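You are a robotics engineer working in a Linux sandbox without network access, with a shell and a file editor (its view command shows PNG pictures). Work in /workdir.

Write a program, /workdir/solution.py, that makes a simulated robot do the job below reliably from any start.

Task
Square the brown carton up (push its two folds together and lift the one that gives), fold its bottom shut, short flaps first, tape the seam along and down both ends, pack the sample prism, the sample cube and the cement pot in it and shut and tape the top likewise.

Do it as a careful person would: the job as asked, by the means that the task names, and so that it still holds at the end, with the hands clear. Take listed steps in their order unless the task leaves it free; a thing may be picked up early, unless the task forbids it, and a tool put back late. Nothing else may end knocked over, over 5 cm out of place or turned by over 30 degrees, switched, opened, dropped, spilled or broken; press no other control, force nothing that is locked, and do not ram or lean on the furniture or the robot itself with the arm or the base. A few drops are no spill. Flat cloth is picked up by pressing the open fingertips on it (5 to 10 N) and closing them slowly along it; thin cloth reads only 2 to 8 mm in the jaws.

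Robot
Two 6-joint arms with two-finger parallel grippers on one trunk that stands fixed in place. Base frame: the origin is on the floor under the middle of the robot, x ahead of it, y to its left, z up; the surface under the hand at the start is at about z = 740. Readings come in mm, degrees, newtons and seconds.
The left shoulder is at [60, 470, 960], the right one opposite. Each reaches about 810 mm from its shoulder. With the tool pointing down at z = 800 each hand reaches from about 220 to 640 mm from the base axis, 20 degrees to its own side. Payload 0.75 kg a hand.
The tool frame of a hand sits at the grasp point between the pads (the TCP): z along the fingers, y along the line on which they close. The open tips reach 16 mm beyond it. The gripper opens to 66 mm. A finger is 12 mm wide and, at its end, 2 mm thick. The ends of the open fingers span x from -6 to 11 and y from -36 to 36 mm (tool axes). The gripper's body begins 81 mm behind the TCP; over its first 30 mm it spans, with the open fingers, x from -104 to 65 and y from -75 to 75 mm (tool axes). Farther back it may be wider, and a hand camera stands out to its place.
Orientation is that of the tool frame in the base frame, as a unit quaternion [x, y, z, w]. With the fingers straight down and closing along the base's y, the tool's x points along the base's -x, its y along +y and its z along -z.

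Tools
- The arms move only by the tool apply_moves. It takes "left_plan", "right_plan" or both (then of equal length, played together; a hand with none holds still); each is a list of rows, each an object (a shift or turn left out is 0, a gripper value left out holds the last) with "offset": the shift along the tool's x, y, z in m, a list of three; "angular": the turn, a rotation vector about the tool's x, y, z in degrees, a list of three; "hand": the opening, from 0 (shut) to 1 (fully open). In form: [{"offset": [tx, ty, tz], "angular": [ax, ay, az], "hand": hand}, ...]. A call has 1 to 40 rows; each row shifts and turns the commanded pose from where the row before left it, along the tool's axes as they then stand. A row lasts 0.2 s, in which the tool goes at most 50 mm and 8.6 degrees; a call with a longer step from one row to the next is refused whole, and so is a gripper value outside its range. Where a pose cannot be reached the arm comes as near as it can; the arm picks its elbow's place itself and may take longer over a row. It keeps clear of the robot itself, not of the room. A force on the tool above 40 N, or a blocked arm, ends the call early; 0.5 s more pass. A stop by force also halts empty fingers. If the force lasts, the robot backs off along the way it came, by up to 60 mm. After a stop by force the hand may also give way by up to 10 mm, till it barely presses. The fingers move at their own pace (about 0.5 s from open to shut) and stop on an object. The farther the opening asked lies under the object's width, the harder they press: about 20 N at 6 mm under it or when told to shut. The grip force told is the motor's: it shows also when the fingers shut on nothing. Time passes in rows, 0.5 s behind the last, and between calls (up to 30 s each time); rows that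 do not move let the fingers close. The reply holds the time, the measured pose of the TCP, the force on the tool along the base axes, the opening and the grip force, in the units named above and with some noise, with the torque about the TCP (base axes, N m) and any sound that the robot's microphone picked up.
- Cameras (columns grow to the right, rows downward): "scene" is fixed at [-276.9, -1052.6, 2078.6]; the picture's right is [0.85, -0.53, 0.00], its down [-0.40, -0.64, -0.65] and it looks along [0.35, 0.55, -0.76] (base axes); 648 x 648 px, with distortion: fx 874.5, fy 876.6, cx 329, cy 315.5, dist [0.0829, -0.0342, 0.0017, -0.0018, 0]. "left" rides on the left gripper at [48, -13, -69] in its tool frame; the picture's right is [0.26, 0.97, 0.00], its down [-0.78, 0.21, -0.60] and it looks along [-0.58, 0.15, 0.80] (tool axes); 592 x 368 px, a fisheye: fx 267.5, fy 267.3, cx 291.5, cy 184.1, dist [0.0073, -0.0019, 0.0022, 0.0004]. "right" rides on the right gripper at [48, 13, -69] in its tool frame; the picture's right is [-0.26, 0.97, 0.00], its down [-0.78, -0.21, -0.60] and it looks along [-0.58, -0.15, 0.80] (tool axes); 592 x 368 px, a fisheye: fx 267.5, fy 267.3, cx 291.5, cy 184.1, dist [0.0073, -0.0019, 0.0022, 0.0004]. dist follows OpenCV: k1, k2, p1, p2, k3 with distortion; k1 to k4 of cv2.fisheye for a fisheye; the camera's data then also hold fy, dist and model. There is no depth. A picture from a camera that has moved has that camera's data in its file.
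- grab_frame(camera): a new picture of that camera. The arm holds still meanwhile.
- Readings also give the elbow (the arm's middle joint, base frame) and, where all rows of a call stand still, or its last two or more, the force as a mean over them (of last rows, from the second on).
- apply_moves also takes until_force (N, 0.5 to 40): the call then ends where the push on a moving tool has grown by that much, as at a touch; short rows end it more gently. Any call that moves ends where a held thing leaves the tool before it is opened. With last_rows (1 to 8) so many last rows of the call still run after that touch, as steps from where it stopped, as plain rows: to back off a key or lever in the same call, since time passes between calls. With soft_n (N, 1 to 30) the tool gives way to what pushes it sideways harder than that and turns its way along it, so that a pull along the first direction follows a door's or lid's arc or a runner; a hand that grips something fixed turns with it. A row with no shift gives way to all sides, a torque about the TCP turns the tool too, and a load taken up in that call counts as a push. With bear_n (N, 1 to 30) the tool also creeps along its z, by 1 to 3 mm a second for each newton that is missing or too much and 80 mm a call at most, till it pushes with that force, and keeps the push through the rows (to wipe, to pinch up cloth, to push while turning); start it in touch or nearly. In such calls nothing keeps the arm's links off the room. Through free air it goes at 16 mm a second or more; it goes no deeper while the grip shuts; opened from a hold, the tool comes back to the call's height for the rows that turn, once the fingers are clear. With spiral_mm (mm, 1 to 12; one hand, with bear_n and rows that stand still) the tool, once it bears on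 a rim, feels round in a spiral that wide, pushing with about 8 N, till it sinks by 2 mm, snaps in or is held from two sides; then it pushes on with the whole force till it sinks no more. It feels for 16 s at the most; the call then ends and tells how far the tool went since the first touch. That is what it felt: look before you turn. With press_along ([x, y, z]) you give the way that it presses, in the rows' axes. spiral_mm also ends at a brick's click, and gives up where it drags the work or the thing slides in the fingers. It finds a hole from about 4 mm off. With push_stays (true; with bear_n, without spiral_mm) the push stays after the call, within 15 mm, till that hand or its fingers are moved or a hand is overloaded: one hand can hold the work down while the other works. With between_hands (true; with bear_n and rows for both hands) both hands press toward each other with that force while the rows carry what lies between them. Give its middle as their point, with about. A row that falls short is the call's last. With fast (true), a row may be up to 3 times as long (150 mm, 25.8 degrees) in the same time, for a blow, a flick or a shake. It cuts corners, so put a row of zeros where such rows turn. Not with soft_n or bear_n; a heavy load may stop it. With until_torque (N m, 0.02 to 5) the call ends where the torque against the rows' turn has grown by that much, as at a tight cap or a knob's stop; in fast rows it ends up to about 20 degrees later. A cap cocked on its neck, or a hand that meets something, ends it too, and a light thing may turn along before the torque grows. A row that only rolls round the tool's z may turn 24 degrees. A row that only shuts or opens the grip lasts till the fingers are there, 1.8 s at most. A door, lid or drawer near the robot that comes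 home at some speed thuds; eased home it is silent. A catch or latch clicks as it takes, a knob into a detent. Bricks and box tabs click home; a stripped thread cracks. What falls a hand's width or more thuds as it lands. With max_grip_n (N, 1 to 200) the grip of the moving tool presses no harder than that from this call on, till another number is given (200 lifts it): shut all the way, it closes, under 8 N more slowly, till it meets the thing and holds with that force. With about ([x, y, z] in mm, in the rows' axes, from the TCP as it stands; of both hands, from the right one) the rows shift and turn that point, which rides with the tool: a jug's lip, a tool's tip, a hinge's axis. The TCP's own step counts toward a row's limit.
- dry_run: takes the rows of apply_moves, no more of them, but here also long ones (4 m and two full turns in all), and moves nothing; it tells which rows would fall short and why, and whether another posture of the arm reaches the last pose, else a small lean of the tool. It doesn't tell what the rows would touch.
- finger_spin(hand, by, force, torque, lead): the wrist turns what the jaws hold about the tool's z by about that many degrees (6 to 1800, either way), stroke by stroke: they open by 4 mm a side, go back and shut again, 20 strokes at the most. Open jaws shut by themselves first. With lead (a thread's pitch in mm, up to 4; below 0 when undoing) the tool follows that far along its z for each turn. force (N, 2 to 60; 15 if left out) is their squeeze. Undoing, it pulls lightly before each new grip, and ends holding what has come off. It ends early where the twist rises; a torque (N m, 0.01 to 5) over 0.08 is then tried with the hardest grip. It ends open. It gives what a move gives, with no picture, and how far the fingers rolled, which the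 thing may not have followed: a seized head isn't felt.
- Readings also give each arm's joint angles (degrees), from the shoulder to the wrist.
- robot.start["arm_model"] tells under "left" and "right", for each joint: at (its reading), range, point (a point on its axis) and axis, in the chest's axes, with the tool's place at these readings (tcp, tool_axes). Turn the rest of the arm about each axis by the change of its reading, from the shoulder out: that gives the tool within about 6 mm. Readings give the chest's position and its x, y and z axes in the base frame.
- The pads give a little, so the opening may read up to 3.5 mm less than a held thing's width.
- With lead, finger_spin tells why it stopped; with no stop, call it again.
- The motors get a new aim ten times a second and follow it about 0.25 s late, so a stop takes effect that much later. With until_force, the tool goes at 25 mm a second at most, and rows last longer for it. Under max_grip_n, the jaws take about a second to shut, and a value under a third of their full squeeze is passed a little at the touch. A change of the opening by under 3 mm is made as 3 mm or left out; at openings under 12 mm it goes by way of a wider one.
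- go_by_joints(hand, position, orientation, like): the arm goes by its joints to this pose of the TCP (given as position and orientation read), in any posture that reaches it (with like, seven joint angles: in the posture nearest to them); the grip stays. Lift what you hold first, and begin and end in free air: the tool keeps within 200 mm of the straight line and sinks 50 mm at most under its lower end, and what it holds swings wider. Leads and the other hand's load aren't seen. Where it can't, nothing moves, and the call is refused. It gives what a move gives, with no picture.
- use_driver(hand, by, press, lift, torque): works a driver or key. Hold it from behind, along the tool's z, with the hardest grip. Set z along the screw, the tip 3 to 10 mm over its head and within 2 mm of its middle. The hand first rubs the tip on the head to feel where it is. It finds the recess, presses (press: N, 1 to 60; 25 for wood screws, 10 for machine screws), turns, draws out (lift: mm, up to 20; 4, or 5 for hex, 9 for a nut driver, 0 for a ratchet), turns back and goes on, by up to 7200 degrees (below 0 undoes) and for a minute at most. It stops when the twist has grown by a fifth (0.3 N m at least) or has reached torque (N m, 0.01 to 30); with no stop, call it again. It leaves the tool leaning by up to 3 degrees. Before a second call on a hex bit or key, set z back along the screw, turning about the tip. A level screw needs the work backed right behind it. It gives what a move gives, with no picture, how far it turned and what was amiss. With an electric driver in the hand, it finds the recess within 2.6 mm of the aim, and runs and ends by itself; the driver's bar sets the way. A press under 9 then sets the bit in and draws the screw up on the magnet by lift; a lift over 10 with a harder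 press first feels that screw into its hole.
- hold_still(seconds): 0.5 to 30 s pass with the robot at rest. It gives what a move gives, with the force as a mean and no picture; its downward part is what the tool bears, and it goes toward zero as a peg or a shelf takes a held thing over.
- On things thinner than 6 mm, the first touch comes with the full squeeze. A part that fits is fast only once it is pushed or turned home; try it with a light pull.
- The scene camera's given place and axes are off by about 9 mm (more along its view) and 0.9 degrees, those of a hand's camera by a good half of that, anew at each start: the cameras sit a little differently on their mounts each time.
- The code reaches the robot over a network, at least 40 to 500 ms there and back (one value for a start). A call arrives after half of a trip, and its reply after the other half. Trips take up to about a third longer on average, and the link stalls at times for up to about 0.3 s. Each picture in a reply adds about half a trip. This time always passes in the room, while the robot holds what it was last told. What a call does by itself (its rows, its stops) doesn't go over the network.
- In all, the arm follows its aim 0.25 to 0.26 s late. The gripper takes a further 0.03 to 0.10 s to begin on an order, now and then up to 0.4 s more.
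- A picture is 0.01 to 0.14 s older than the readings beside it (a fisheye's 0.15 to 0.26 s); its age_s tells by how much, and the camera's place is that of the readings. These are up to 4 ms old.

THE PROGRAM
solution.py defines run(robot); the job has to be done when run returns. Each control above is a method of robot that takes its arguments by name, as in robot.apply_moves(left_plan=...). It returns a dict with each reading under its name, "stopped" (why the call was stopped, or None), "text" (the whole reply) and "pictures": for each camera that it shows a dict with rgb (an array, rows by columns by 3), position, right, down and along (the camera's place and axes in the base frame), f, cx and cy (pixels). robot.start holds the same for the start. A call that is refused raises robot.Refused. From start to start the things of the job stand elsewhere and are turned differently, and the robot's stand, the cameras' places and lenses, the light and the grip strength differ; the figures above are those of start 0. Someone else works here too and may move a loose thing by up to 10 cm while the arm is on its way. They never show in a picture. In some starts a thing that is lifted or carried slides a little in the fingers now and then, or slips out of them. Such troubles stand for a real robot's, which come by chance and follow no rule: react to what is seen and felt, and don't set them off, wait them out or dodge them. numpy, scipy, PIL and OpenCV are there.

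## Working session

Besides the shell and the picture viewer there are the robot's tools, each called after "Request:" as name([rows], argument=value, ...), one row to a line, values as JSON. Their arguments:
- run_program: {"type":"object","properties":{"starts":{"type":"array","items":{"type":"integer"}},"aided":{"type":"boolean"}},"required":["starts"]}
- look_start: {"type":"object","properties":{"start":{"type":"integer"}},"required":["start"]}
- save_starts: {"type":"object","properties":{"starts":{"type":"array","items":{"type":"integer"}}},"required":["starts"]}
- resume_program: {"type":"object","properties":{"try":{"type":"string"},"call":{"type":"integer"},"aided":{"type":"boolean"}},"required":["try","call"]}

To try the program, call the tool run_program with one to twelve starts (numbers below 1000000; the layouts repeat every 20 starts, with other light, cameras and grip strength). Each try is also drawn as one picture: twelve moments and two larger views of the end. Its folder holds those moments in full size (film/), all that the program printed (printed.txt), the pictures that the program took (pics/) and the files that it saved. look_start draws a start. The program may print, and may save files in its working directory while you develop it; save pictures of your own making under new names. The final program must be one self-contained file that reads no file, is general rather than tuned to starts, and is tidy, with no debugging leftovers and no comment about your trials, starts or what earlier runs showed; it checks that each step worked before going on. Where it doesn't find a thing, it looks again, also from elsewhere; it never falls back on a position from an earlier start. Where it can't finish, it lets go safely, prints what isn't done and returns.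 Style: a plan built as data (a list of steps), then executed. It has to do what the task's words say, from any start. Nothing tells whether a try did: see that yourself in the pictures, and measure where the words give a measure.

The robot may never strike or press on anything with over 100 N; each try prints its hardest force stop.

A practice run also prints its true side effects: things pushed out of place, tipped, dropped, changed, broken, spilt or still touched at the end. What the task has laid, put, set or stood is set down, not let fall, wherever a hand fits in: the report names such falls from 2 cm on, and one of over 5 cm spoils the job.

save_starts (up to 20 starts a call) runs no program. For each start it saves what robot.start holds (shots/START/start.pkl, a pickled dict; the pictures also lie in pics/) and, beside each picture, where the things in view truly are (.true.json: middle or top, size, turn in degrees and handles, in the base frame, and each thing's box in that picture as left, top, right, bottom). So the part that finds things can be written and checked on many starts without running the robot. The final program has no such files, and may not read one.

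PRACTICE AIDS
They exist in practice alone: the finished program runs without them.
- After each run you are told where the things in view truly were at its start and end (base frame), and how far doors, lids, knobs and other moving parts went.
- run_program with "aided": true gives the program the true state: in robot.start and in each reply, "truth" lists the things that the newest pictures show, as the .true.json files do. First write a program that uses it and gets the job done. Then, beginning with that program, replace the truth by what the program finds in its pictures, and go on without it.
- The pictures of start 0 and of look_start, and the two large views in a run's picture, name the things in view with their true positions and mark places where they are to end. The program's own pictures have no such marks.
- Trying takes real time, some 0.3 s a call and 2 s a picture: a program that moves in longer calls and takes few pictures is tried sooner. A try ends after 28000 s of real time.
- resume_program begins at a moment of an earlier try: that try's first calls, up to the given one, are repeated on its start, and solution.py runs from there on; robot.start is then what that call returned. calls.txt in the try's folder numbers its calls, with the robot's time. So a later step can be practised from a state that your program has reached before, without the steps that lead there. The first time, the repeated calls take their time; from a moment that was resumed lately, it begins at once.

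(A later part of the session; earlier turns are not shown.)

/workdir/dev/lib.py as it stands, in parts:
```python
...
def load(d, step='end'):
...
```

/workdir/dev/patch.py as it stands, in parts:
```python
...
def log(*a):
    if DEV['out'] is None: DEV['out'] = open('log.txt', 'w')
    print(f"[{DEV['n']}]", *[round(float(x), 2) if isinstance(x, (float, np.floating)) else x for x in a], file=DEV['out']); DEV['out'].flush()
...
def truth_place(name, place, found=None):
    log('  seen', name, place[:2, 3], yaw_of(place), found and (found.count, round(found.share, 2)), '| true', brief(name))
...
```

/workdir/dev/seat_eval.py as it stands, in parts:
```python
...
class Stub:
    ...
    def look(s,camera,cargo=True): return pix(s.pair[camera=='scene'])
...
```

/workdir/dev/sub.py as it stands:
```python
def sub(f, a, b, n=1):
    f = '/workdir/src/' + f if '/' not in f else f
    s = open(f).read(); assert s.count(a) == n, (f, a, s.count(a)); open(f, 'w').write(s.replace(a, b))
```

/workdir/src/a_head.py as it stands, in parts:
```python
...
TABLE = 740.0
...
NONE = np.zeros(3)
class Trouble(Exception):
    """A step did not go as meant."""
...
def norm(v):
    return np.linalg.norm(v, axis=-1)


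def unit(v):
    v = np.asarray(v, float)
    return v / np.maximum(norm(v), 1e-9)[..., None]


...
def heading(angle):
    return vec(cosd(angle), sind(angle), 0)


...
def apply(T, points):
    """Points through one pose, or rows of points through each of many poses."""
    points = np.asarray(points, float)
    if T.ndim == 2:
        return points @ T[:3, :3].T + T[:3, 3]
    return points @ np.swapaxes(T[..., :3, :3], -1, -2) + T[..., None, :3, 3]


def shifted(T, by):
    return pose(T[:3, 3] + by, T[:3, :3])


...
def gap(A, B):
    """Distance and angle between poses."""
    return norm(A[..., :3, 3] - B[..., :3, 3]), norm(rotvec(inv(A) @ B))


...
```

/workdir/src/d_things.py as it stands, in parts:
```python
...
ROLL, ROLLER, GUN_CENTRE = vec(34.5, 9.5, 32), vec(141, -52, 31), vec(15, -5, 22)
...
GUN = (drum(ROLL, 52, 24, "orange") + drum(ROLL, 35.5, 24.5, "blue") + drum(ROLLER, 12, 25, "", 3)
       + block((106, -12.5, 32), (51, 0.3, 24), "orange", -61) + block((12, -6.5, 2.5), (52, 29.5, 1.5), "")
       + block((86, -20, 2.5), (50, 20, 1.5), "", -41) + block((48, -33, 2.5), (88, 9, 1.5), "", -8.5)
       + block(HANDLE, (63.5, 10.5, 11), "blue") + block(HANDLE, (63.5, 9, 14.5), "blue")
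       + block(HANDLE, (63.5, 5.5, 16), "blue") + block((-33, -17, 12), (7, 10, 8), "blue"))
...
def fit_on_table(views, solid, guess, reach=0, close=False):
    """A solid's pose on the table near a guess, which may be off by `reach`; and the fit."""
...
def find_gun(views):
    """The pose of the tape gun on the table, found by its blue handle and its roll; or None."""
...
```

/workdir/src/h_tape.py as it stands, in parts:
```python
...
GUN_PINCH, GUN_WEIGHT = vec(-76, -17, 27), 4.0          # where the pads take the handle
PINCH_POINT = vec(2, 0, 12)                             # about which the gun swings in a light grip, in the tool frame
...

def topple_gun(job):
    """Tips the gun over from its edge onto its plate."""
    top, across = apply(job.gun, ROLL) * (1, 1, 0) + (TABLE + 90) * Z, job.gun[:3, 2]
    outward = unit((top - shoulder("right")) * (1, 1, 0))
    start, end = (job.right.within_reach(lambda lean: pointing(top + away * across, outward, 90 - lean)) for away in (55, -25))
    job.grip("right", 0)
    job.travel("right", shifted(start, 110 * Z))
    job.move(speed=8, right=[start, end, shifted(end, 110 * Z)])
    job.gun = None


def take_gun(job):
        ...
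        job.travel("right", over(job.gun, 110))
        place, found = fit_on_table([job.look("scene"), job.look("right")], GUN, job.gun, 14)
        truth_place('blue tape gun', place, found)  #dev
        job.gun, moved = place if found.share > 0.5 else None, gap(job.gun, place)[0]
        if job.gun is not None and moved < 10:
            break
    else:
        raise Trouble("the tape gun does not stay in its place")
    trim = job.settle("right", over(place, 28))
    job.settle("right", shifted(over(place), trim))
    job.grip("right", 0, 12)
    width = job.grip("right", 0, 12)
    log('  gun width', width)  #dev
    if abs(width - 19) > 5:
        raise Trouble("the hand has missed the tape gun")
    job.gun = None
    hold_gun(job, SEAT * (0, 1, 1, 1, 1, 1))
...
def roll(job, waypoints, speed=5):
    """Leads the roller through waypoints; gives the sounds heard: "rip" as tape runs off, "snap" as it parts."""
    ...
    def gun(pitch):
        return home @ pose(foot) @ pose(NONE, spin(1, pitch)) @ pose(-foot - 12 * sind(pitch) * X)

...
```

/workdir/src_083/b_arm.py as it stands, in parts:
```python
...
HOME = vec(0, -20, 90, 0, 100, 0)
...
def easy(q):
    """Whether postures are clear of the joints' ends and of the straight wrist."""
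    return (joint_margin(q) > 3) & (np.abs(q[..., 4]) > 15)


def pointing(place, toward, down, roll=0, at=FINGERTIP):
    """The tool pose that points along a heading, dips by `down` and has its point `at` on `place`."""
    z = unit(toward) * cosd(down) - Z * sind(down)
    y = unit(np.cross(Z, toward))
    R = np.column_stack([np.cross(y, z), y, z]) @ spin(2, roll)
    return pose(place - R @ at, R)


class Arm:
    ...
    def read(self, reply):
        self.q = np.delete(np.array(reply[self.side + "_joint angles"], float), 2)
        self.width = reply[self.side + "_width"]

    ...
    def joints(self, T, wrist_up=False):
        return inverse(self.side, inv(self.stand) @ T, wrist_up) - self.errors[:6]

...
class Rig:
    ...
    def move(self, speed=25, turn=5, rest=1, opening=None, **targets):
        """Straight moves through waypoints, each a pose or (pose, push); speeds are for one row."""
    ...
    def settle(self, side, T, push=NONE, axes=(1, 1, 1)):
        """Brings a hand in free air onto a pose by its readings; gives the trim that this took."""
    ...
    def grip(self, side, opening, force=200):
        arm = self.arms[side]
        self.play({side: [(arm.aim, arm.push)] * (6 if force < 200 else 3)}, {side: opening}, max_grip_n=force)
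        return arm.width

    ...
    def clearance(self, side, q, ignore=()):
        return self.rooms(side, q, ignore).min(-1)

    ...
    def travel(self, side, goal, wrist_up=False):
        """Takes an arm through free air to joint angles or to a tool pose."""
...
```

```bash
cd /workdir && cat > tmp/e.py <<'E'
exec(open('/workdir/dev/sub.py').read())
f='/workdir/src/h_tape.py'
s=open(f).read()
a=s.index('def topple_gun'); b=s.index('    trim = job.settle("right", over(place, 28))')
s=s[:a]+'''def sweep_gun(job, start, way, push=NONE):
    """Leads the shut right fingertips from a point along a way, in the hand's pose that has the most room."""
    def rating(T):
        q = job.right.joints(np.array([shifted(T, 100 * Z), T, shifted(T, way)]))
        room = job.clearance("right", q, ignore=("gun", "table")).min() if easy(q).all() else -1e3
        return min(room, 20) - 30 * T[2, 2] - 0.01 * np.abs(np.nan_to_num(q[0]) - HOME).sum()

    job.grip("right", 0)
    T = max((pointing(start, heading(angle), dip) for angle in range(0, 360, 30) for dip in (88, 75, 62)), key=rating)
    job.travel("right", shifted(T, 100 * Z))
    job.move(speed=8, right=[shifted(T, 8 * Z), (T, push * Z), (shifted(T, way), push), shifted(T, way), shifted(T, way + 100 * Z)])
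    job.gun = None


def topple_gun(job):
    """Tips the gun over from its edge onto its plate."""
    across = job.gun[:3, 2]
    sweep_gun(job, apply(job.gun, ROLL) * (1, 1, 0) + (TABLE + 90) * Z + 55 * across, -80 * across)


def drag_gun(job):
    """Draws the gun toward its first place, with the fingertips on its roll."""
    here, home = (apply(place, GUN_CENTRE) * (1, 1, 0) for place in (job.gun, job.gun_home))
    sweep_gun(job, here + (TABLE + 57) * Z, unit(home - here) * min(110, norm(home - here)), 3 * unit(home - here) - 8 * Z)


def take_gun(job):
    """Lifts the gun in a light grip, so that it swings down, leans the hand and grips hard."""
    def over(place, height=0, dip=90):
        toward = unit(place[:3, 0] * (1, 1, 0)) * np.sign(place[2, 2])
        return pointing(apply(place, GUN_PINCH) + height * Z, toward, dip, at=PINCH_POINT)

    def handy(place):
        q = job.right.joints(np.array([over(place), over(place, 275)]))
        log('  handy', easy(q), job.clearance("right", q, ignore=("gun", "table")))  #dev
        return easy(q).all() and job.clearance("right", q, ignore=("gun", "table")).min() > 4

    for _ in range(7):
        if job.gun is None:
            job.find_gun()
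        if abs(job.gun[2, 2]) < 0.5:
            topple_gun(job)
        elif not handy(job.gun) and gap(job.gun, job.gun_home)[0] > 40:
            drag_gun(job)
        else:
            job.grip("right", 1)
            job.travel("right", over(job.gun, 110))
            place, found = fit_on_table([job.look("scene"), job.look("right")], GUN, job.gun, 14)
            truth_place('blue tape gun', place, found)  #dev
            job.gun, moved = place if found.share > 0.5 else None, gap(job.gun, place)[0]
            if job.gun is not None and moved < 10:
                break
    else:
        raise Trouble("the tape gun does not stay in its place")
'''+s[b:]
open(f,'w').write(s)
E
python3 tmp/e.py; cat dev/build; dev/build from 88:12 "take gun#1" until "tape bottom"
```

```text
#!/usr/bin/env python3
"""build [final] [from TRY[:START] STEP] [until STEP] [extra FILE]"""
import sys, glob, os, pickle, re
os.chdir('/workdir'); a = sys.argv[1:]
src = ''.join(open(f).read() for f in sorted(glob.glob('src/[a-z]_*.py')))
if 'final' in a: src = ''.join(l for l in src.splitlines(True) if not l.rstrip().endswith('#dev'))
else:
    src += open('dev/patch.py').read()
    if 'extra' in a: src += open('dev/' + a[a.index('extra') + 1]).read()
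    if 'from' in a:
        t, step = a[a.index('from') + 1:][:2]; t = t.split(':')
        d = glob.glob(f'runs/{int(t[0]):03d}_start{t[1] if len(t) > 1 else "*"}')[0]
        s = [s for s in pickle.load(open(d + '/dev.pkl', 'rb'))['states'] if s[0].startswith(step.split('#')[0])][int((step + '#-1').split('#')[1])]
        name = a[a.index('as') + 1] if 'as' in a else s[0]
        src += f'RESUME = {(name, s[1], s[2])!r}\n'; print(d, 'call', s[1], s[0])
    if 'until' in a: src += f"UNTIL = [s.name for s in PLAN if s.name.startswith({a[a.index('until') + 1]!r})][0]\n"
compile(src, 'solution.py', 'exec'); open('solution.py', 'w').write(src)
runs/088_start12 call 695 take gun
```

Request:
resume_program(try="runs/088_start12", call=695, aided=true)

```text
start 12: the program ran to its end; ended at 1075 s after 70 calls; force stops 0; side effects: sp carton back bottom is still touched; sp gun is still touched; picture: runs/090_start12/film.png
truly, at the start (base frame, mm): brown carton middle [264.0, -231.0, 742.0], turned -101.0 degrees; sample prism middle [405.0, 203.0, 760.0], turned 169.0 degrees; brown carton inside top [215.0, -222.0, 828.0], turned -101.0 degrees; sample cube middle [340.0, -43.0, 765.0], turned -169.0 degrees; cement pot middle [319.0, 97.0, 763.0], turned 141.0 degrees; brown carton left wall middle [271.0, -197.0, 749.0], turned to 2.0 degrees (shut 90.0, open 0.0); brown carton left top flap middle [364.0, -216.0, 749.0], turned to 0.0 degrees (shut 90.0, open 0.0); brown carton front top flap middle [361.0, -251.0, 742.0], turned to 0.0 degrees (shut 90.0, open 0.0); brown carton back top flap middle [327.0, -417.0, 752.0], turned to 0.0 degrees (shut 90.0, open 0.0); brown carton back wall middle [230.0, -398.0, 752.0], turned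 to 178.0 degrees (shut 90.0, open 0.0); brown carton left bottom flap middle [177.0, -178.0, 749.0], turned to 0.0 degrees (shut 90.0, open 0.0); brown carton right top flap middle [316.0, -451.0, 745.0], turned to -0.0 degrees (shut 90.0, open 0.0); brown carton right wall middle [223.0, -433.0, 745.0], turned to 2.0 degrees (shut 90.0, open 0.0); brown carton front bottom flap middle [167.0, -212.0, 742.0], turned to 0.0 degrees (shut 90.0, open 0.0); brown carton back bottom flap middle [133.0, -378.0, 752.0], turned to 0.0 degrees (shut 90.0, open 0.0); leaflet middle [636.0, -195.0, 873.0], turned -69.0 degrees
truly, at the end (base frame, mm): brown carton middle [231.0, -65.0, 881.0], turned -98.0 degrees; brown carton inside top [316.0, -78.0, 931.0], turned -98.0 degrees; cement pot middle [521.0, 131.0, 763.0], turned -161.0 degrees; brown carton right bottom flap middle [305.0, -156.0, 933.0], turned to 90.0 degrees (shut 90.0, open 0.0); brown carton back bottom flap middle [360.0, -84.0, 937.0], turned to 90.3 degrees (shut 90.0, open 0.0); brown carton front bottom flap middle [273.0, -71.0, 938.0], turned to 88.9 degrees (shut 90.0, open 0.0); brown carton right wall middle [299.0, -198.0, 881.0], turned to 90.0 degrees (shut 90.0, open 0.0); brown carton back wall middle [402.0, -91.0, 881.0], turned to 90.0 degrees (shut 90.0, open 0.0); blue tape gun middle [275.0, -726.0, 966.0], turned 20.0 degrees; brown carton right top flap middle [298.0, -198.0, 786.0], turned to 0.0 degrees (shut 90.0, open 0.0); brown carton back top flap middle [403.0, -91.0, 783.0], turned to -0.3 degrees (shut 90.0, open 0.0); brown carton front top flap middle [231.0, -65.0, 783.0], turned to 0.7 degrees (shut 90.0, open 0.0); leaflet middle [657.0, -189.0, 873.0], turned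 -67.0 degrees
truly, parts that move: brown carton left wall turns from 90 (shut) to 0 (open) degrees: 2 at the start, 2 to 2 on the way, 2 at the end; brown carton left top flap turns from 90 (shut) to 0 (open) degrees: 0 at the start, 0 to 0 on the way, 0 at the end; brown carton front top flap turns from 90 (shut) to 0 (open) degrees: 0 at the start, -0.8 to 1.4 on the way, 0.7 at the end; brown carton back top flap turns from 90 (shut) to 0 (open) degrees: 0 at the start, -0.5 to 1.6 on the way, -0.3 at the end; brown carton back wall turns from 90 (shut) to 0 (open) degrees: 178 at the start, 89.9 to 178 on the way, 90 at the end; brown carton left bottom flap turns from 90 (shut) to 0 (open) degrees: 0 at the start, 0 to 0 on the way, 0 at the end; brown carton right top flap turns from 90 (shut) to 0 (open) degrees: -0 at the start, -0 to 0.1 on the way, 0 at the end; brown carton right wall turns from 90 (shut) to 0 (open) degrees: 2 at the start, 2 to 90.1 on the way, 90 at the end
```

```bash
cd /workdir && dev/l 90 12 | cut -c1-170 | head -30; python3 -c "
import cv2,numpy as np,glob
fs=sorted(glob.glob('runs/090_start12/film/*.png')); print(fs)
ims=[cv2.imread(f)[:,100:540] for f in fs[-8:]]
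cv2.imwrite('tmp/s.png',cv2.resize(np.vstack([np.hstack(ims[:4]),np.hstack(ims[4:])]),None,fx=.7,fy=.7,interpolation=cv2.INTER_AREA))"
```

```text
[695] ===== take gun clock 0 cpu 0
[696] ! {'heard': 'thud'}
[704] gun [ 502.01 -443.1 796. ] -85.6 [ 0.06 0. -1. ] 254 0.81 [-85, -84, 111, 112, -126, -132, -58, -58, -122, -105]
[704] seen blue tape gun [ 502.01 -443.1 ] -85.6 None | true [502, -441, 767] yaw -86 tilt 176
[704] handy [ True True] [-144.45 22.15]
[717] gun [ 448.2 -531.41 796. ] -87.49 [ 0.06 0. -1. ] 190 0.67 [-105, -61, 60, 62, -152, -63, -91, -79, -100, -145]
[717] seen blue tape gun [ 448.2 -531.41] -87.49 None | true [448, -529, 769] yaw -86 tilt 180
[717] handy [ True True] [-93.29 22.15]
[732] gun [ 390.1 -616.22 796. ] -87.44 [ 0.06 0. -1. ] 217 0.78 [-107, -97, 91, -49, -73, -81, -135, -96, -59, -67]
[732] seen blue tape gun [ 390.1 -616.22] -87.44 None | true [391, -614, 767] yaw -87 tilt 176
[732] handy [ True True] [-35.1 22.92]
[745] gun [ 343.91 -687.31 796. ] -89.05 [ 0.06 0. -1. ] 161 0.74 [-84, -17, 62, -7, -65, -96, -65, -23, -24, -111]
[745] seen blue tape gun [ 343.91 -687.31] -89.05 None | true [346, -684, 767] yaw -89 tilt 176
[745] handy [ True True] [10.35 53.1 ]
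[751] seen blue tape gun [ 344.26 -686.12] -88.56 (113, 0.86) | true [346, -684, 767] yaw -89 tilt 176
[758] gun width 21.8
[765] hold pivot 20.3 inplane 0.9 twist 0.2 (146, 0.83) w 21.8 | true pivot 19.3 inplane 0.4 twist 0 0
[765] ===== tape bottom clock 1075 cpu 43
[765] end clock 1075 cpu 43
['runs/090_start12/film/00_681s.png', 'runs/090_start12/film/01_718s.png', 'runs/090_start12/film/02_755s.png', 'runs/090_start12/film/03_798s.png', 'runs/090_start12/film/04_842s.png', 'runs/090_start12/film/05_887s.png', 'runs/090_start12/film/06_955s.png', 'runs/090_start12/film/07_992s.png', 'runs/090_start12/film/08_1026s.png', 'runs/090_start12/film/09_1044s.png', 'runs/090_start12/film/10_1075s.png', 'runs/090_start12/film/11_1075s.png']
```

View /workdir/tmp/s.png

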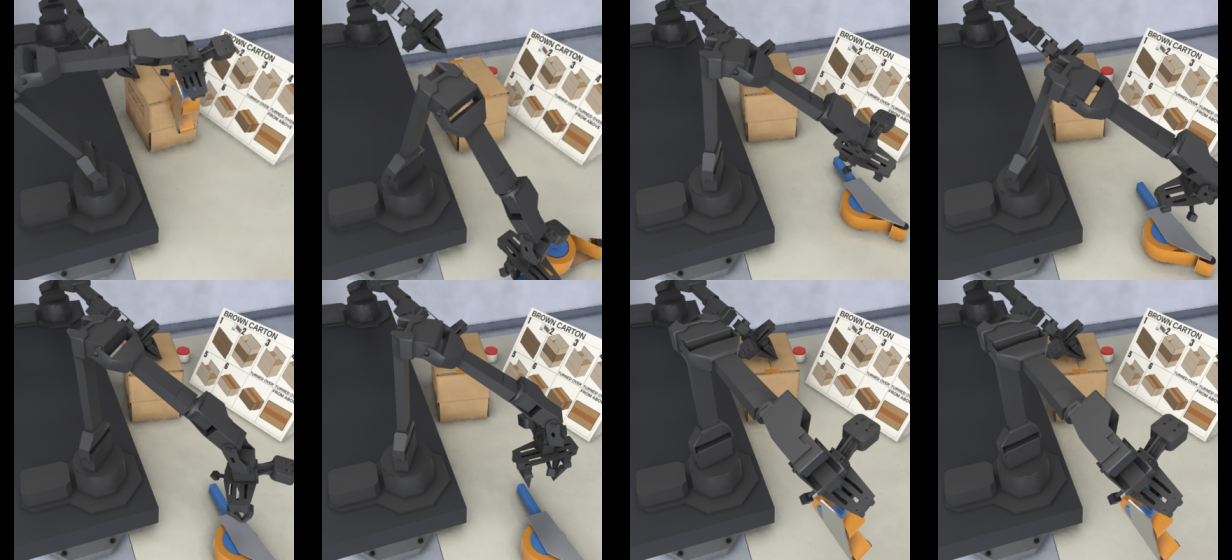

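```bash
cd /workdir && python3 - <<'E'
import pickle
for d in ('090_start12','088_start12','089_start12'):
    D=pickle.load(open(f'/workdir/runs/{d}/dev.pkl','rb')); last=None
    for v in D['views']:
        t=v['truth'].get('leaflet')
        if t and (t['centre'],t['yaw'])!=last: last=(t['centre'],t['yaw']); print(d,v['n'],last,t['size'])
E
dev/build from 88:3 "take gun#1" until "gun back"
```

```text
090_start12 697 ([657.0, -189.0, 873.0], -67.0) [420.0, 193.0, 265.0]
088_start12 6 ([636.0, -195.0, 873.0], -69.0) [420.0, 193.0, 265.0]
088_start12 308 ([638.0, -195.0, 873.0], -70.0) [420.0, 193.0, 265.0]
088_start12 348 ([640.0, -196.0, 873.0], -70.0) [420.0, 193.0, 265.0]
088_start12 373 ([640.0, -197.0, 873.0], -70.0) [420.0, 193.0, 265.0]
088_start12 407 ([642.0, -197.0, 873.0], -70.0) [420.0, 193.0, 265.0]
089_start12 501 ([642.0, -197.0, 873.0], -70.0) [420.0, 193.0, 265.0]
089_start12 532 ([640.0, -197.0, 873.0], -70.0) [420.0, 193.0, 265.0]
runs/088_start3 call 597 take gun
```

```bash
cd /workdir && grep "=====\|TROUBLE" runs/088_start3/log.txt | cut -c1-90 | sed -n 3,26p; dev/build
```

```text
[142] ===== make room clock 187 cpu 23
[221] TROUBLE the sample prism lies too far out to be lifted
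[221] ===== make room clock 276 cpu 27
[331] ===== open clock 424 cpu 35
[406] ===== square clock 520 cpu 43
[433] ===== stand clock 571 cpu 48
[466] ===== shut bottom clock 626 cpu 51
[532] ===== take gun clock 710 cpu 54
[551] ===== tape bottom clock 742 cpu 55
[584] TROUBLE the tape does not take on the carton's end
[584] ===== shut bottom clock 779 cpu 60
[597] ===== take gun clock 818 cpu 61
[624] ===== tape bottom clock 857 cpu 63
[793] TROUBLE the tape has not gone on in one strip
[793] ===== shut bottom clock 1038 cpu 90
[823] ===== take gun clock 1099 cpu 99
[846] ===== tape bottom clock 1135 cpu 101
[848] TROUBLE stopped in row 14 (right hand): the held thing left the tool
[848] ===== shut bottom clock 1140 cpu 101
[851] ===== take gun clock 1145 cpu 101
[870] TROUBLE right hand out of reach, approached as far as the arm can: row 2 (row 2: the
[870] ===== shut bottom clock 1173 cpu 108
[876] ===== take gun clock 1184 cpu 108
[887] TROUBLE right hand out of reach, approached as far as the arm can: row 1 (row 1: the
```

Request:
run_program(starts=[0,1,2,3,5,6], aided=true)

```text
start 0: the program ran to its end; ended at 729 s after 480 calls; force stops 0; side effects: sp gun is still touched; sp carton front bottom is still touched; picture: runs/091_start0/film.png
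truly, at the start (base frame, mm): brown carton middle [299.0, -120.0, 742.0], turned -108.0 degrees; sample prism middle [467.0, 183.0, 760.0], turned -58.0 degrees; brown carton inside top [252.0, -104.0, 828.0], turned -108.0 degrees; sample cube middle [293.0, 56.0, 765.0], turned 89.0 degrees; cement pot middle [257.0, 182.0, 763.0], turned 11.0 degrees; brown carton back top flap middle [339.0, -312.0, 752.0], turned to 0.0 degrees (shut 90.0, open 0.0); brown carton front top flap middle [393.0, -151.0, 742.0], turned to 0.0 degrees (shut 90.0, open 0.0); brown carton left top flap middle [400.0, -116.0, 749.0], turned to 0.0 degrees (shut 90.0, open 0.0); brown carton back wall middle [246.0, -281.0, 752.0], turned to 178.0 degrees (shut 90.0, open 0.0); brown carton right top flap middle [325.0, -344.0, 745.0], turned to -0.0 degrees (shut 90.0, open 0.0); brown carton left wall middle [310.0, -86.0, 749.0], turned to 2.0 degrees (shut 90.0, open 0.0); leaflet middle [604.0, -163.0, 873.0], turned -86.0 degrees; brown carton right wall middle [235.0, -315.0, 745.0], turned to 2.0 degrees (shut 90.0, open 0.0); brown carton back bottom flap middle [152.0, -250.0, 752.0], turned to 0.0 degrees (shut 90.0, open 0.0); brown carton front bottom flap middle [205.0, -89.0, 742.0], turned to 0.0 degrees (shut 90.0, open 0.0); brown carton left bottom flap middle [220.0, -57.0, 749.0], turned to 0.0 degrees (shut 90.0, open 0.0)
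truly, at the end (base frame, mm): brown carton middle [235.0, -114.0, 881.0], turned -92.0 degrees; sample prism middle [467.0, 183.0, 760.0], turned -58.0 degrees; brown carton inside top [322.0, -117.0, 931.0], turned -92.0 degrees; sample cube middle [376.0, 314.0, 765.0], turned 153.0 degrees; cement pot middle [287.0, 271.0, 763.0], turned -23.0 degrees; brown carton front bottom flap middle [274.0, -115.0, 956.0], turned to 64.4 degrees (shut 90.0, open 0.0); brown carton back bottom flap middle [374.0, -125.0, 963.0], turned to 53.4 degrees (shut 90.0, open 0.0); brown carton right bottom flap middle [321.0, -199.0, 934.0], turned to 89.6 degrees (shut 90.0, open 0.0); brown carton left bottom flap middle [323.0, -41.0, 933.0], turned to 89.8 degrees (shut 90.0, open 0.0); blue tape gun middle [265.0, -590.0, 960.0], turned 161.0 degrees; brown carton back wall middle [409.0, -126.0, 881.0], turned to 92.3 degrees (shut 90.0, open 0.0); brown carton right wall middle [318.0, -242.0, 881.0], turned to 87.7 degrees (shut 90.0, open 0.0); brown carton left wall middle [326.0, 2.0, 881.0], turned to 87.7 degrees (shut 90.0, open 0.0); brown carton front top flap middle [236.0, -114.0, 783.0], turned to 1.5 degrees (shut 90.0, open 0.0); brown carton back top flap middle [408.0, -126.0, 783.0], turned to 0.3 degrees (shut 90.0, open 0.0); brown carton right top flap middle [318.0, -242.0, 787.0], turned to 0.0 degrees (shut 90.0, open 0.0)
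truly, parts that move: brown carton back top flap turns from 90 (shut) to 0 (open) degrees: 0 at the start, -1 to 0.6 on the way, 0.3 at the end; brown carton front top flap turns from 90 (shut) to 0 (open) degrees: 0 at the start, 0 to 2 on the way, 1.5 at the end; brown carton left top flap turns from 90 (shut) to 0 (open) degrees: 0 at the start, 0 to 0 on the way, 0 at the end; brown carton back wall turns from 90 (shut) to 0 (open) degrees: 178 at the start, 46.2 to 178 on the way, 92.3 at the end; brown carton right top flap turns from 90 (shut) to 0 (open) degrees: -0 at the start, -0 to -0 on the way, 0 at the end; brown carton left wall turns from 90 (shut) to 0 (open) degrees: 2 at the start, 2 to 133.8 on the way, 87.7 at the end; brown carton right wall turns from 90 (shut) to 0 (open) degrees: 2 at the start, 2 to 133.8 on the way, 87.7 at the end; brown carton back bottom flap turns from 90 (shut) to 0 (open) degrees: 0 at the start, -2.6 to 90.3 on the way, 53.4 at the end
tape bottom: the right arm cannot reach [ 368. -580. 1095.]
shut bottom: the right arm cannot reach [ 283. -532. 1043.]
shut bottom: the right arm cannot reach [ 283. -532. 1043.]
shut bottom: the right arm cannot reach [ 283. -532. 1043.]
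shut bottom: the right arm cannot reach [ 283. -532. 1043.]
not done: shut bottom; take gun; tape bottom; gun back; check bottom; turn upright; pack prism; pack cube; pack pot; shut top; take gun again; tape top; gun back again; check top; hands clear

start 1: the program ran to its end; ended at 805 s after 432 calls; force stops 0; side effects: none; picture: runs/091_start1/film.png
truly, at the start (base frame, mm): brown carton middle [403.0, -170.0, 742.0], turned -65.0 degrees; sample prism middle [548.0, 182.0, 760.0], turned 73.0 degrees; brown carton inside top [358.0, -191.0, 828.0], turned -65.0 degrees; sample cube middle [441.0, 40.0, 765.0], turned 98.0 degrees; cement pot middle [378.0, 191.0, 763.0], turned 21.0 degrees; brown carton left wall middle [388.0, -138.0, 749.0], turned to 2.0 degrees (shut 90.0, open 0.0); brown carton back wall middle [474.0, -324.0, 752.0], turned to 178.0 degrees (shut 90.0, open 0.0); brown carton front bottom flap middle [313.0, -212.0, 742.0], turned to 0.0 degrees (shut 90.0, open 0.0); brown carton left bottom flap middle [302.0, -178.0, 749.0], turned to 0.0 degrees (shut 90.0, open 0.0); brown carton back bottom flap middle [384.0, -366.0, 752.0], turned to 0.0 degrees (shut 90.0, open 0.0); brown carton right wall middle [489.0, -356.0, 745.0], turned to 2.0 degrees (shut 90.0, open 0.0); brown carton front top flap middle [493.0, -129.0, 742.0], turned to 0.0 degrees (shut 90.0, open 0.0); brown carton left top flap middle [474.0, -98.0, 749.0], turned to 0.0 degrees (shut 90.0, open 0.0); brown carton back top flap middle [564.0, -283.0, 752.0], turned to 0.0 degrees (shut 90.0, open 0.0); brown carton right bottom flap middle [403.0, -396.0, 745.0], turned to -0.0 degrees (shut 90.0, open 0.0); brown carton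 right top flap middle [575.0, -316.0, 745.0], turned to -0.0 degrees (shut 90.0, open 0.0)
truly, at the end (base frame, mm): brown carton middle [268.0, -116.0, 881.0], turned -45.0 degrees; sample prism middle [503.0, 210.0, 760.0], turned 73.0 degrees; brown carton inside top [329.0, -54.0, 931.0], turned -45.0 degrees; sample cube middle [576.0, 159.0, 765.0], turned 149.0 degrees; cement pot middle [378.0, 265.0, 763.0], turned -1.0 degrees; brown carton right bottom flap middle [439.0, -192.0, 976.0], turned to 1.3 degrees (shut 90.0, open 0.0); brown carton front bottom flap middle [268.0, -116.0, 980.0], turned to -1.2 degrees (shut 90.0, open 0.0); brown carton right wall middle [440.0, -193.0, 881.0], turned to 50.4 degrees (shut 90.0, open 0.0); brown carton back bottom flap middle [441.0, -96.0, 980.0], turned to -1.2 degrees (shut 90.0, open 0.0)
truly, parts that move: brown carton left wall turns from 90 (shut) to 0 (open) degrees: 2 at the start, 2 to 133.8 on the way, 50.4 at the end; brown carton back wall turns from 90 (shut) to 0 (open) degrees: 178 at the start, 46.2 to 178 on the way, 129.6 at the end; brown carton front bottom flap turns from 90 (shut) to 0 (open) degrees: 0 at the start, -2.3 to 0.1 on the way, -1.2 at the end; brown carton left bottom flap turns from 90 (shut) to 0 (open) degrees: 0 at the start, 0 to 4.5 on the way, 1.4 at the end; brown carton back bottom flap turns from 90 (shut) to 0 (open) degrees: 0 at the start, -2 to 0 on the way, -1.2 at the end; brown carton right wall turns from 90 (shut) to 0 (open) degrees: 2 at the start, 2 to 133.8 on the way, 50.4 at the end; brown carton front top flap turns from 90 (shut) to 0 (open) degrees: 0 at the start, -9.3 to 0.6 on the way, 0.1 at the end; brown carton left top flap turns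 from 90 (shut) to 0 (open) degrees: 0 at the start, 0 to 0 on the way, 0 at the end
shut bottom: a flap does not fold to 120 degrees
shut bottom: the carton is not to be seen as expected
shut bottom: the carton is not to be seen as expected
shut bottom: the carton is not to be seen as expected
not done: shut bottom; take gun; tape bottom; gun back; check bottom; turn upright; pack prism; pack cube; pack pot; shut top; take gun again; tape top; gun back again; check top; hands clear

start 2: the program ran to its end; ended at 1684 s after 969 calls; force stops 0; side effects: none; picture: runs/091_start2/film.png
truly, at the start (base frame, mm): brown carton middle [282.0, -102.0, 742.0], turned -107.0 degrees; sample prism middle [474.0, 245.0, 760.0], turned 47.0 degrees; brown carton inside top [234.0, -88.0, 828.0], turned -107.0 degrees; sample cube middle [303.0, 107.0, 765.0], turned -111.0 degrees; cement pot middle [248.0, 230.0, 763.0], turned 139.0 degrees; brown carton left top flap middle [383.0, -95.0, 749.0], turned to 0.0 degrees (shut 90.0, open 0.0); brown carton left wall middle [292.0, -68.0, 749.0], turned to 2.0 degrees (shut 90.0, open 0.0); brown carton front top flap middle [376.0, -130.0, 742.0], turned to 0.0 degrees (shut 90.0, open 0.0); brown carton left bottom flap middle [201.0, -41.0, 749.0], turned to 0.0 degrees (shut 90.0, open 0.0); brown carton front bottom flap middle [187.0, -74.0, 742.0], turned to 0.0 degrees (shut 90.0, open 0.0); brown carton back top flap middle [328.0, -293.0, 752.0], turned to 0.0 degrees (shut 90.0, open 0.0); brown carton back wall middle [233.0, -265.0, 752.0], turned to 178.0 degrees (shut 90.0, open 0.0); brown carton right top flap middle [314.0, -325.0, 745.0], turned to -0.0 degrees (shut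 90.0, open 0.0); brown carton right wall middle [223.0, -299.0, 745.0], turned to 2.0 degrees (shut 90.0, open 0.0); brown carton back bottom flap middle [139.0, -237.0, 752.0], turned to 0.0 degrees (shut 90.0, open 0.0); leaflet middle [683.0, -131.0, 873.0], turned -82.0 degrees
truly, at the end (base frame, mm): brown carton middle [230.0, -134.0, 881.0], turned -85.0 degrees; sample prism middle [474.0, 245.0, 760.0], turned 47.0 degrees; brown carton inside top [317.0, -127.0, 931.0], turned -85.0 degrees; sample cube middle [348.0, 277.0, 765.0], turned -125.0 degrees; cement pot middle [248.0, 230.0, 763.0], turned 139.0 degrees; brown carton right bottom flap middle [325.0, -208.0, 932.0], turned to 91.0 degrees (shut 90.0, open 0.0); brown carton right wall middle [327.0, -251.0, 881.0], turned to 88.2 degrees (shut 90.0, open 0.0); blue tape gun middle [363.0, -552.0, 769.0], turned 33.0 degrees; brown carton back bottom flap middle [361.0, -129.0, 937.0], turned to 90.3 degrees (shut 90.0, open 0.0); brown carton front bottom flap middle [273.0, -131.0, 937.0], turned to 90.4 degrees (shut 90.0, open 0.0); brown carton right top flap middle [327.0, -251.0, 787.0], turned to -0.0 degrees (shut 90.0, open 0.0)
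truly, parts that move: brown carton left top flap turns from 90 (shut) to 0 (open) degrees: 0 at the start, 0 to 0 on the way, 0 at the end; brown carton left wall turns from 90 (shut) to 0 (open) degrees: 2 at the start, 2 to 134 on the way, 88.2 at the end; brown carton front top flap turns from 90 (shut) to 0 (open) degrees: 0 at the start, -10.5 to 2.3 on the way, 1.4 at the end; brown carton left bottom flap turns from 90 (shut) to 0 (open) degrees: 0 at the start, 0 to 159.3 on the way, 91.5 at the end; brown carton front bottom flap turns from 90 (shut) to 0 (open) degrees: 0 at the start, 0 to 90.4 on the way, 90.4 at the end; brown carton back top flap turns from 90 (shut) to 0 (open) degrees: 0 at the start, -0.5 to 1.3 on the way, -0.1 at the end; brown carton back wall turns from 90 (shut) to 0 (open) degrees: 178 at the start, 46 to 178 on the way, 91.8 at the end; brown carton right top flap turns from 90 (shut) to 0 (open) degrees: -0 at the start, -0 to -0 on the way, -0 at the end
check bottom: the tape does not run all the way
tape bottom: the tape does not take on the carton's end
tape bottom: the tape does not take on the carton's end
tape bottom: the tape does not take on the carton's end
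tape bottom: the tape does not take on the carton's end
not done: shut bottom; take gun; tape bottom; gun back; check bottom; turn upright; pack prism; pack cube; pack pot; shut top; take gun again; tape top; gun back again; check top; hands clear

start 3: the program ran to its end; ended at 1875 s after 1421 calls; force stops 0; side effects: none; picture: runs/091_start3/film.png
truly, at the start (base frame, mm): brown carton middle [285.0, -77.0, 742.0], turned -86.0 degrees; sample prism middle [542.0, 85.0, 760.0], turned -36.0 degrees; brown carton inside top [236.0, -81.0, 828.0], turned -86.0 degrees; sample cube middle [298.0, 110.0, 765.0], turned -45.0 degrees; cement pot middle [366.0, 203.0, 763.0], turned 167.0 degrees; brown carton back wall middle [296.0, -247.0, 752.0], turned to 178.0 degrees (shut 90.0, open 0.0); brown carton back top flap middle [395.0, -241.0, 752.0], turned to 0.0 degrees (shut 90.0, open 0.0); brown carton left wall middle [283.0, -42.0, 749.0], turned to 2.0 degrees (shut 90.0, open 0.0); brown carton left top flap middle [378.0, -36.0, 749.0], turned to 0.0 degrees (shut 90.0, open 0.0); brown carton front top flap middle [384.0, -71.0, 742.0], turned to 0.0 degrees (shut 90.0, open 0.0); brown carton right wall middle [299.0, -282.0, 745.0], turned to 2.0 degrees (shut 90.0, open 0.0); brown carton back bottom flap middle [198.0, -253.0, 752.0], turned to 0.0 degrees (shut 90.0, open 0.0); brown carton right top flap middle [393.0, -276.0, 745.0], turned to -0.0 degrees (shut 90.0, open 0.0); brown carton front bottom flap middle [187.0, -84.0, 742.0], turned to 0.0 degrees (shut 90.0, open 0.0); brown carton left bottom flap middle [188.0, -49.0, 749.0], turned to 0.0 degrees (shut 90.0, open 0.0); brown carton right bottom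 flap middle [204.0, -288.0, 745.0], turned to -0.0 degrees (shut 90.0, open 0.0)
truly, at the end (base frame, mm): brown carton middle [399.0, -80.0, 797.0], turned -93.0 degrees; blue tape gun middle [445.0, -561.0, 769.0], turned 17.0 degrees; brown carton right top flap middle [306.0, -157.0, 849.0], turned to 90.0 degrees (shut 90.0, open 0.0)
truly, parts that move: brown carton back wall turns from 90 (shut) to 0 (open) degrees: 178 at the start, 46.3 to 178 on the way, 92.2 at the end; brown carton back top flap turns from 90 (shut) to 0 (open) degrees: 0 at the start, -0.5 to 90.3 on the way, 90.3 at the end; brown carton left wall turns from 90 (shut) to 0 (open) degrees: 2 at the start, 2 to 133.7 on the way, 87.8 at the end; brown carton left top flap turns from 90 (shut) to 0 (open) degrees: 0 at the start, 0 to 113.8 on the way, 90 at the end; brown carton front top flap turns from 90 (shut) to 0 (open) degrees: 0 at the start, -0.5 to 90.7 on the way, 90.1 at the end; brown carton right wall turns from 90 (shut) to 0 (open) degrees: 2 at the start, 2 to 133.7 on the way, 87.8 at the end; brown carton back bottom flap turns from 90 (shut) to 0 (open) degrees: 0 at the start, -1.7 to 90.3 on the way, 90 at the end; brown carton right top flap turns from 90 (shut) to 0 (open) degrees: -0 at the start, -0 to 157.5 on the way, 90 at the end
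make room: the sample prism lies too far out to be lifted
make room: stopped in row 5 (left hand): the held thing left the tool
shut top: the long flaps are not held shut

start 5: the program ran to its end; ended at 1678 s after 1174 calls; force stops 0; side effects: none; picture: runs/091_start5/film.png
truly, at the start (base frame, mm): brown carton middle [286.0, -157.0, 742.0], turned -66.0 degrees; sample prism middle [571.0, 40.0, 760.0], turned -162.0 degrees; brown carton inside top [240.0, -177.0, 828.0], turned -66.0 degrees; sample cube middle [393.0, 43.0, 765.0], turned 62.0 degrees; cement pot middle [323.0, 146.0, 763.0], turned -66.0 degrees; brown carton back wall middle [354.0, -313.0, 752.0], turned to 178.0 degrees (shut 90.0, open 0.0); brown carton right wall middle [368.0, -345.0, 745.0], turned to 2.0 degrees (shut 90.0, open 0.0); brown carton back top flap middle [444.0, -273.0, 752.0], turned to 0.0 degrees (shut 90.0, open 0.0); brown carton right top flap middle [455.0, -307.0, 745.0], turned to -0.0 degrees (shut 90.0, open 0.0); brown carton left top flap middle [359.0, -87.0, 749.0], turned to 0.0 degrees (shut 90.0, open 0.0); brown carton back bottom flap middle [263.0, -352.0, 752.0], turned to 0.0 degrees (shut 90.0, open 0.0); brown carton right bottom flap middle [281.0, -383.0, 745.0], turned to -0.0 degrees (shut 90.0, open 0.0); brown carton left wall middle [272.0, -125.0, 749.0], turned to 2.0 degrees (shut 90.0, open 0.0); brown carton front top flap middle [376.0, -117.0, 742.0], turned to 0.0 degrees (shut 90.0, open 0.0); blue tape gun middle [441.0, -536.0, 769.0], turned 9.0 degrees; brown carton left bottom flap middle [185.0, -163.0, 749.0], turned to 0.0 degrees (shut 90.0, open 0.0)
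truly, at the end (base frame, mm): brown carton middle [411.0, -101.0, 797.0], turned -94.0 degrees; blue tape gun middle [439.0, -540.0, 769.0], turned 7.0 degrees; brown carton right top flap middle [317.0, -177.0, 849.0], turned to 90.0 degrees (shut 90.0, open 0.0); brown carton right wall middle [316.0, -220.0, 797.0], turned to 87.7 degrees (shut 90.0, open 0.0)
truly, parts that move: brown carton back wall turns from 90 (shut) to 0 (open) degrees: 178 at the start, 46.5 to 178 on the way, 92.3 at the end; brown carton right wall turns from 90 (shut) to 0 (open) degrees: 2 at the start, 2 to 133.5 on the way, 87.7 at the end; brown carton back top flap turns from 90 (shut) to 0 (open) degrees: 0 at the start, -1.8 to 90.3 on the way, 90.2 at the end; brown carton right top flap turns from 90 (shut) to 0 (open) degrees: -0 at the start, -0 to 135.5 on the way, 90 at the end; brown carton left top flap turns from 90 (shut) to 0 (open) degrees: 0 at the start, 0 to 114.3 on the way, 90 at the end; brown carton back bottom flap turns from 90 (shut) to 0 (open) degrees: 0 at the start, -0.2 to 90.3 on the way, 90 at the end; brown carton right bottom flap turns from 90 (shut) to 0 (open) degrees: -0 at the start, -0 to 157.8 on the way, 89.7 at the end; brown carton left wall turns from 90 (shut) to 0 (open) degrees: 2 at the start, 2 to 133.5 on the way, 87.7 at the end
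shut top: the long flaps are not held shut

start 6: the program ran to its end; ended at 1493 s after 1041 calls; force stops 0; side effects: none; picture: runs/091_start6/film.png
truly, at the start (base frame, mm): brown carton middle [404.0, -76.0, 742.0], turned -120.0 degrees; sample prism middle [505.0, 213.0, 760.0], turned 64.0 degrees; brown carton inside top [360.0, -51.0, 828.0], turned -120.0 degrees; sample cube middle [389.0, 176.0, 765.0], turned -130.0 degrees; cement pot middle [250.0, 143.0, 763.0], turned 170.0 degrees; brown carton left bottom flap middle [339.0, 2.0, 749.0], turned to 0.0 degrees (shut 90.0, open 0.0); brown carton back bottom flap middle [233.0, -174.0, 752.0], turned to 0.0 degrees (shut 90.0, open 0.0); brown carton front bottom flap middle [318.0, -26.0, 742.0], turned to 0.0 degrees (shut 90.0, open 0.0); brown carton left wall middle [421.0, -45.0, 749.0], turned to 2.0 degrees (shut 90.0, open 0.0); brown carton back wall middle [319.0, -223.0, 752.0], turned to 178.0 degrees (shut 90.0, open 0.0); brown carton right bottom flap middle [219.0, -206.0, 745.0], turned to -0.0 degrees (shut 90.0, open 0.0); brown carton right wall middle [302.0, -254.0, 745.0], turned to 2.0 degrees (shut 90.0, open 0.0); brown carton back top flap middle [405.0, -272.0, 752.0], turned to 0.0 degrees (shut 90.0, open 0.0); brown carton left top flap middle [503.0, -92.0, 749.0], turned to 0.0 degrees (shut 90.0, open 0.0); brown carton front top flap middle [489.0, -125.0, 742.0], turned to 0.0 degrees (shut 90.0, open 0.0); brown carton right top flap middle [384.0, -301.0, 745.0], turned to -0.0 degrees (shut 90.0, open 0.0)
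truly, at the end (base frame, mm): brown carton middle [397.0, -80.0, 797.0], turned -96.0 degrees; blue tape gun middle [355.0, -470.0, 769.0], turned -2.0 degrees
truly, parts that move: brown carton left bottom flap turns from 90 (shut) to 0 (open) degrees: 0 at the start, 0 to 160.2 on the way, 89.7 at the end; brown carton back bottom flap turns from 90 (shut) to 0 (open) degrees: 0 at the start, 0 to 90.3 on the way, 90 at the end; brown carton front bottom flap turns from 90 (shut) to 0 (open) degrees: 0 at the start, 0 to 90.3 on the way, 90 at the end; brown carton left wall turns from 90 (shut) to 0 (open) degrees: 2 at the start, 2 to 134 on the way, 87.9 at the end; brown carton back wall turns from 90 (shut) to 0 (open) degrees: 178 at the start, 46 to 178 on the way, 92.1 at the end; brown carton right bottom flap turns from 90 (shut) to 0 (open) degrees: -0 at the start, -0 to 157.8 on the way, 89.7 at the end; brown carton right wall turns from 90 (shut) to 0 (open) degrees: 2 at the start, 2 to 134 on the way, 87.9 at the end; brown carton back top flap turns from 90 (shut) to 0 (open) degrees: 0 at the start, -1.5 to 90.3 on the way, 90.3 at the end
```

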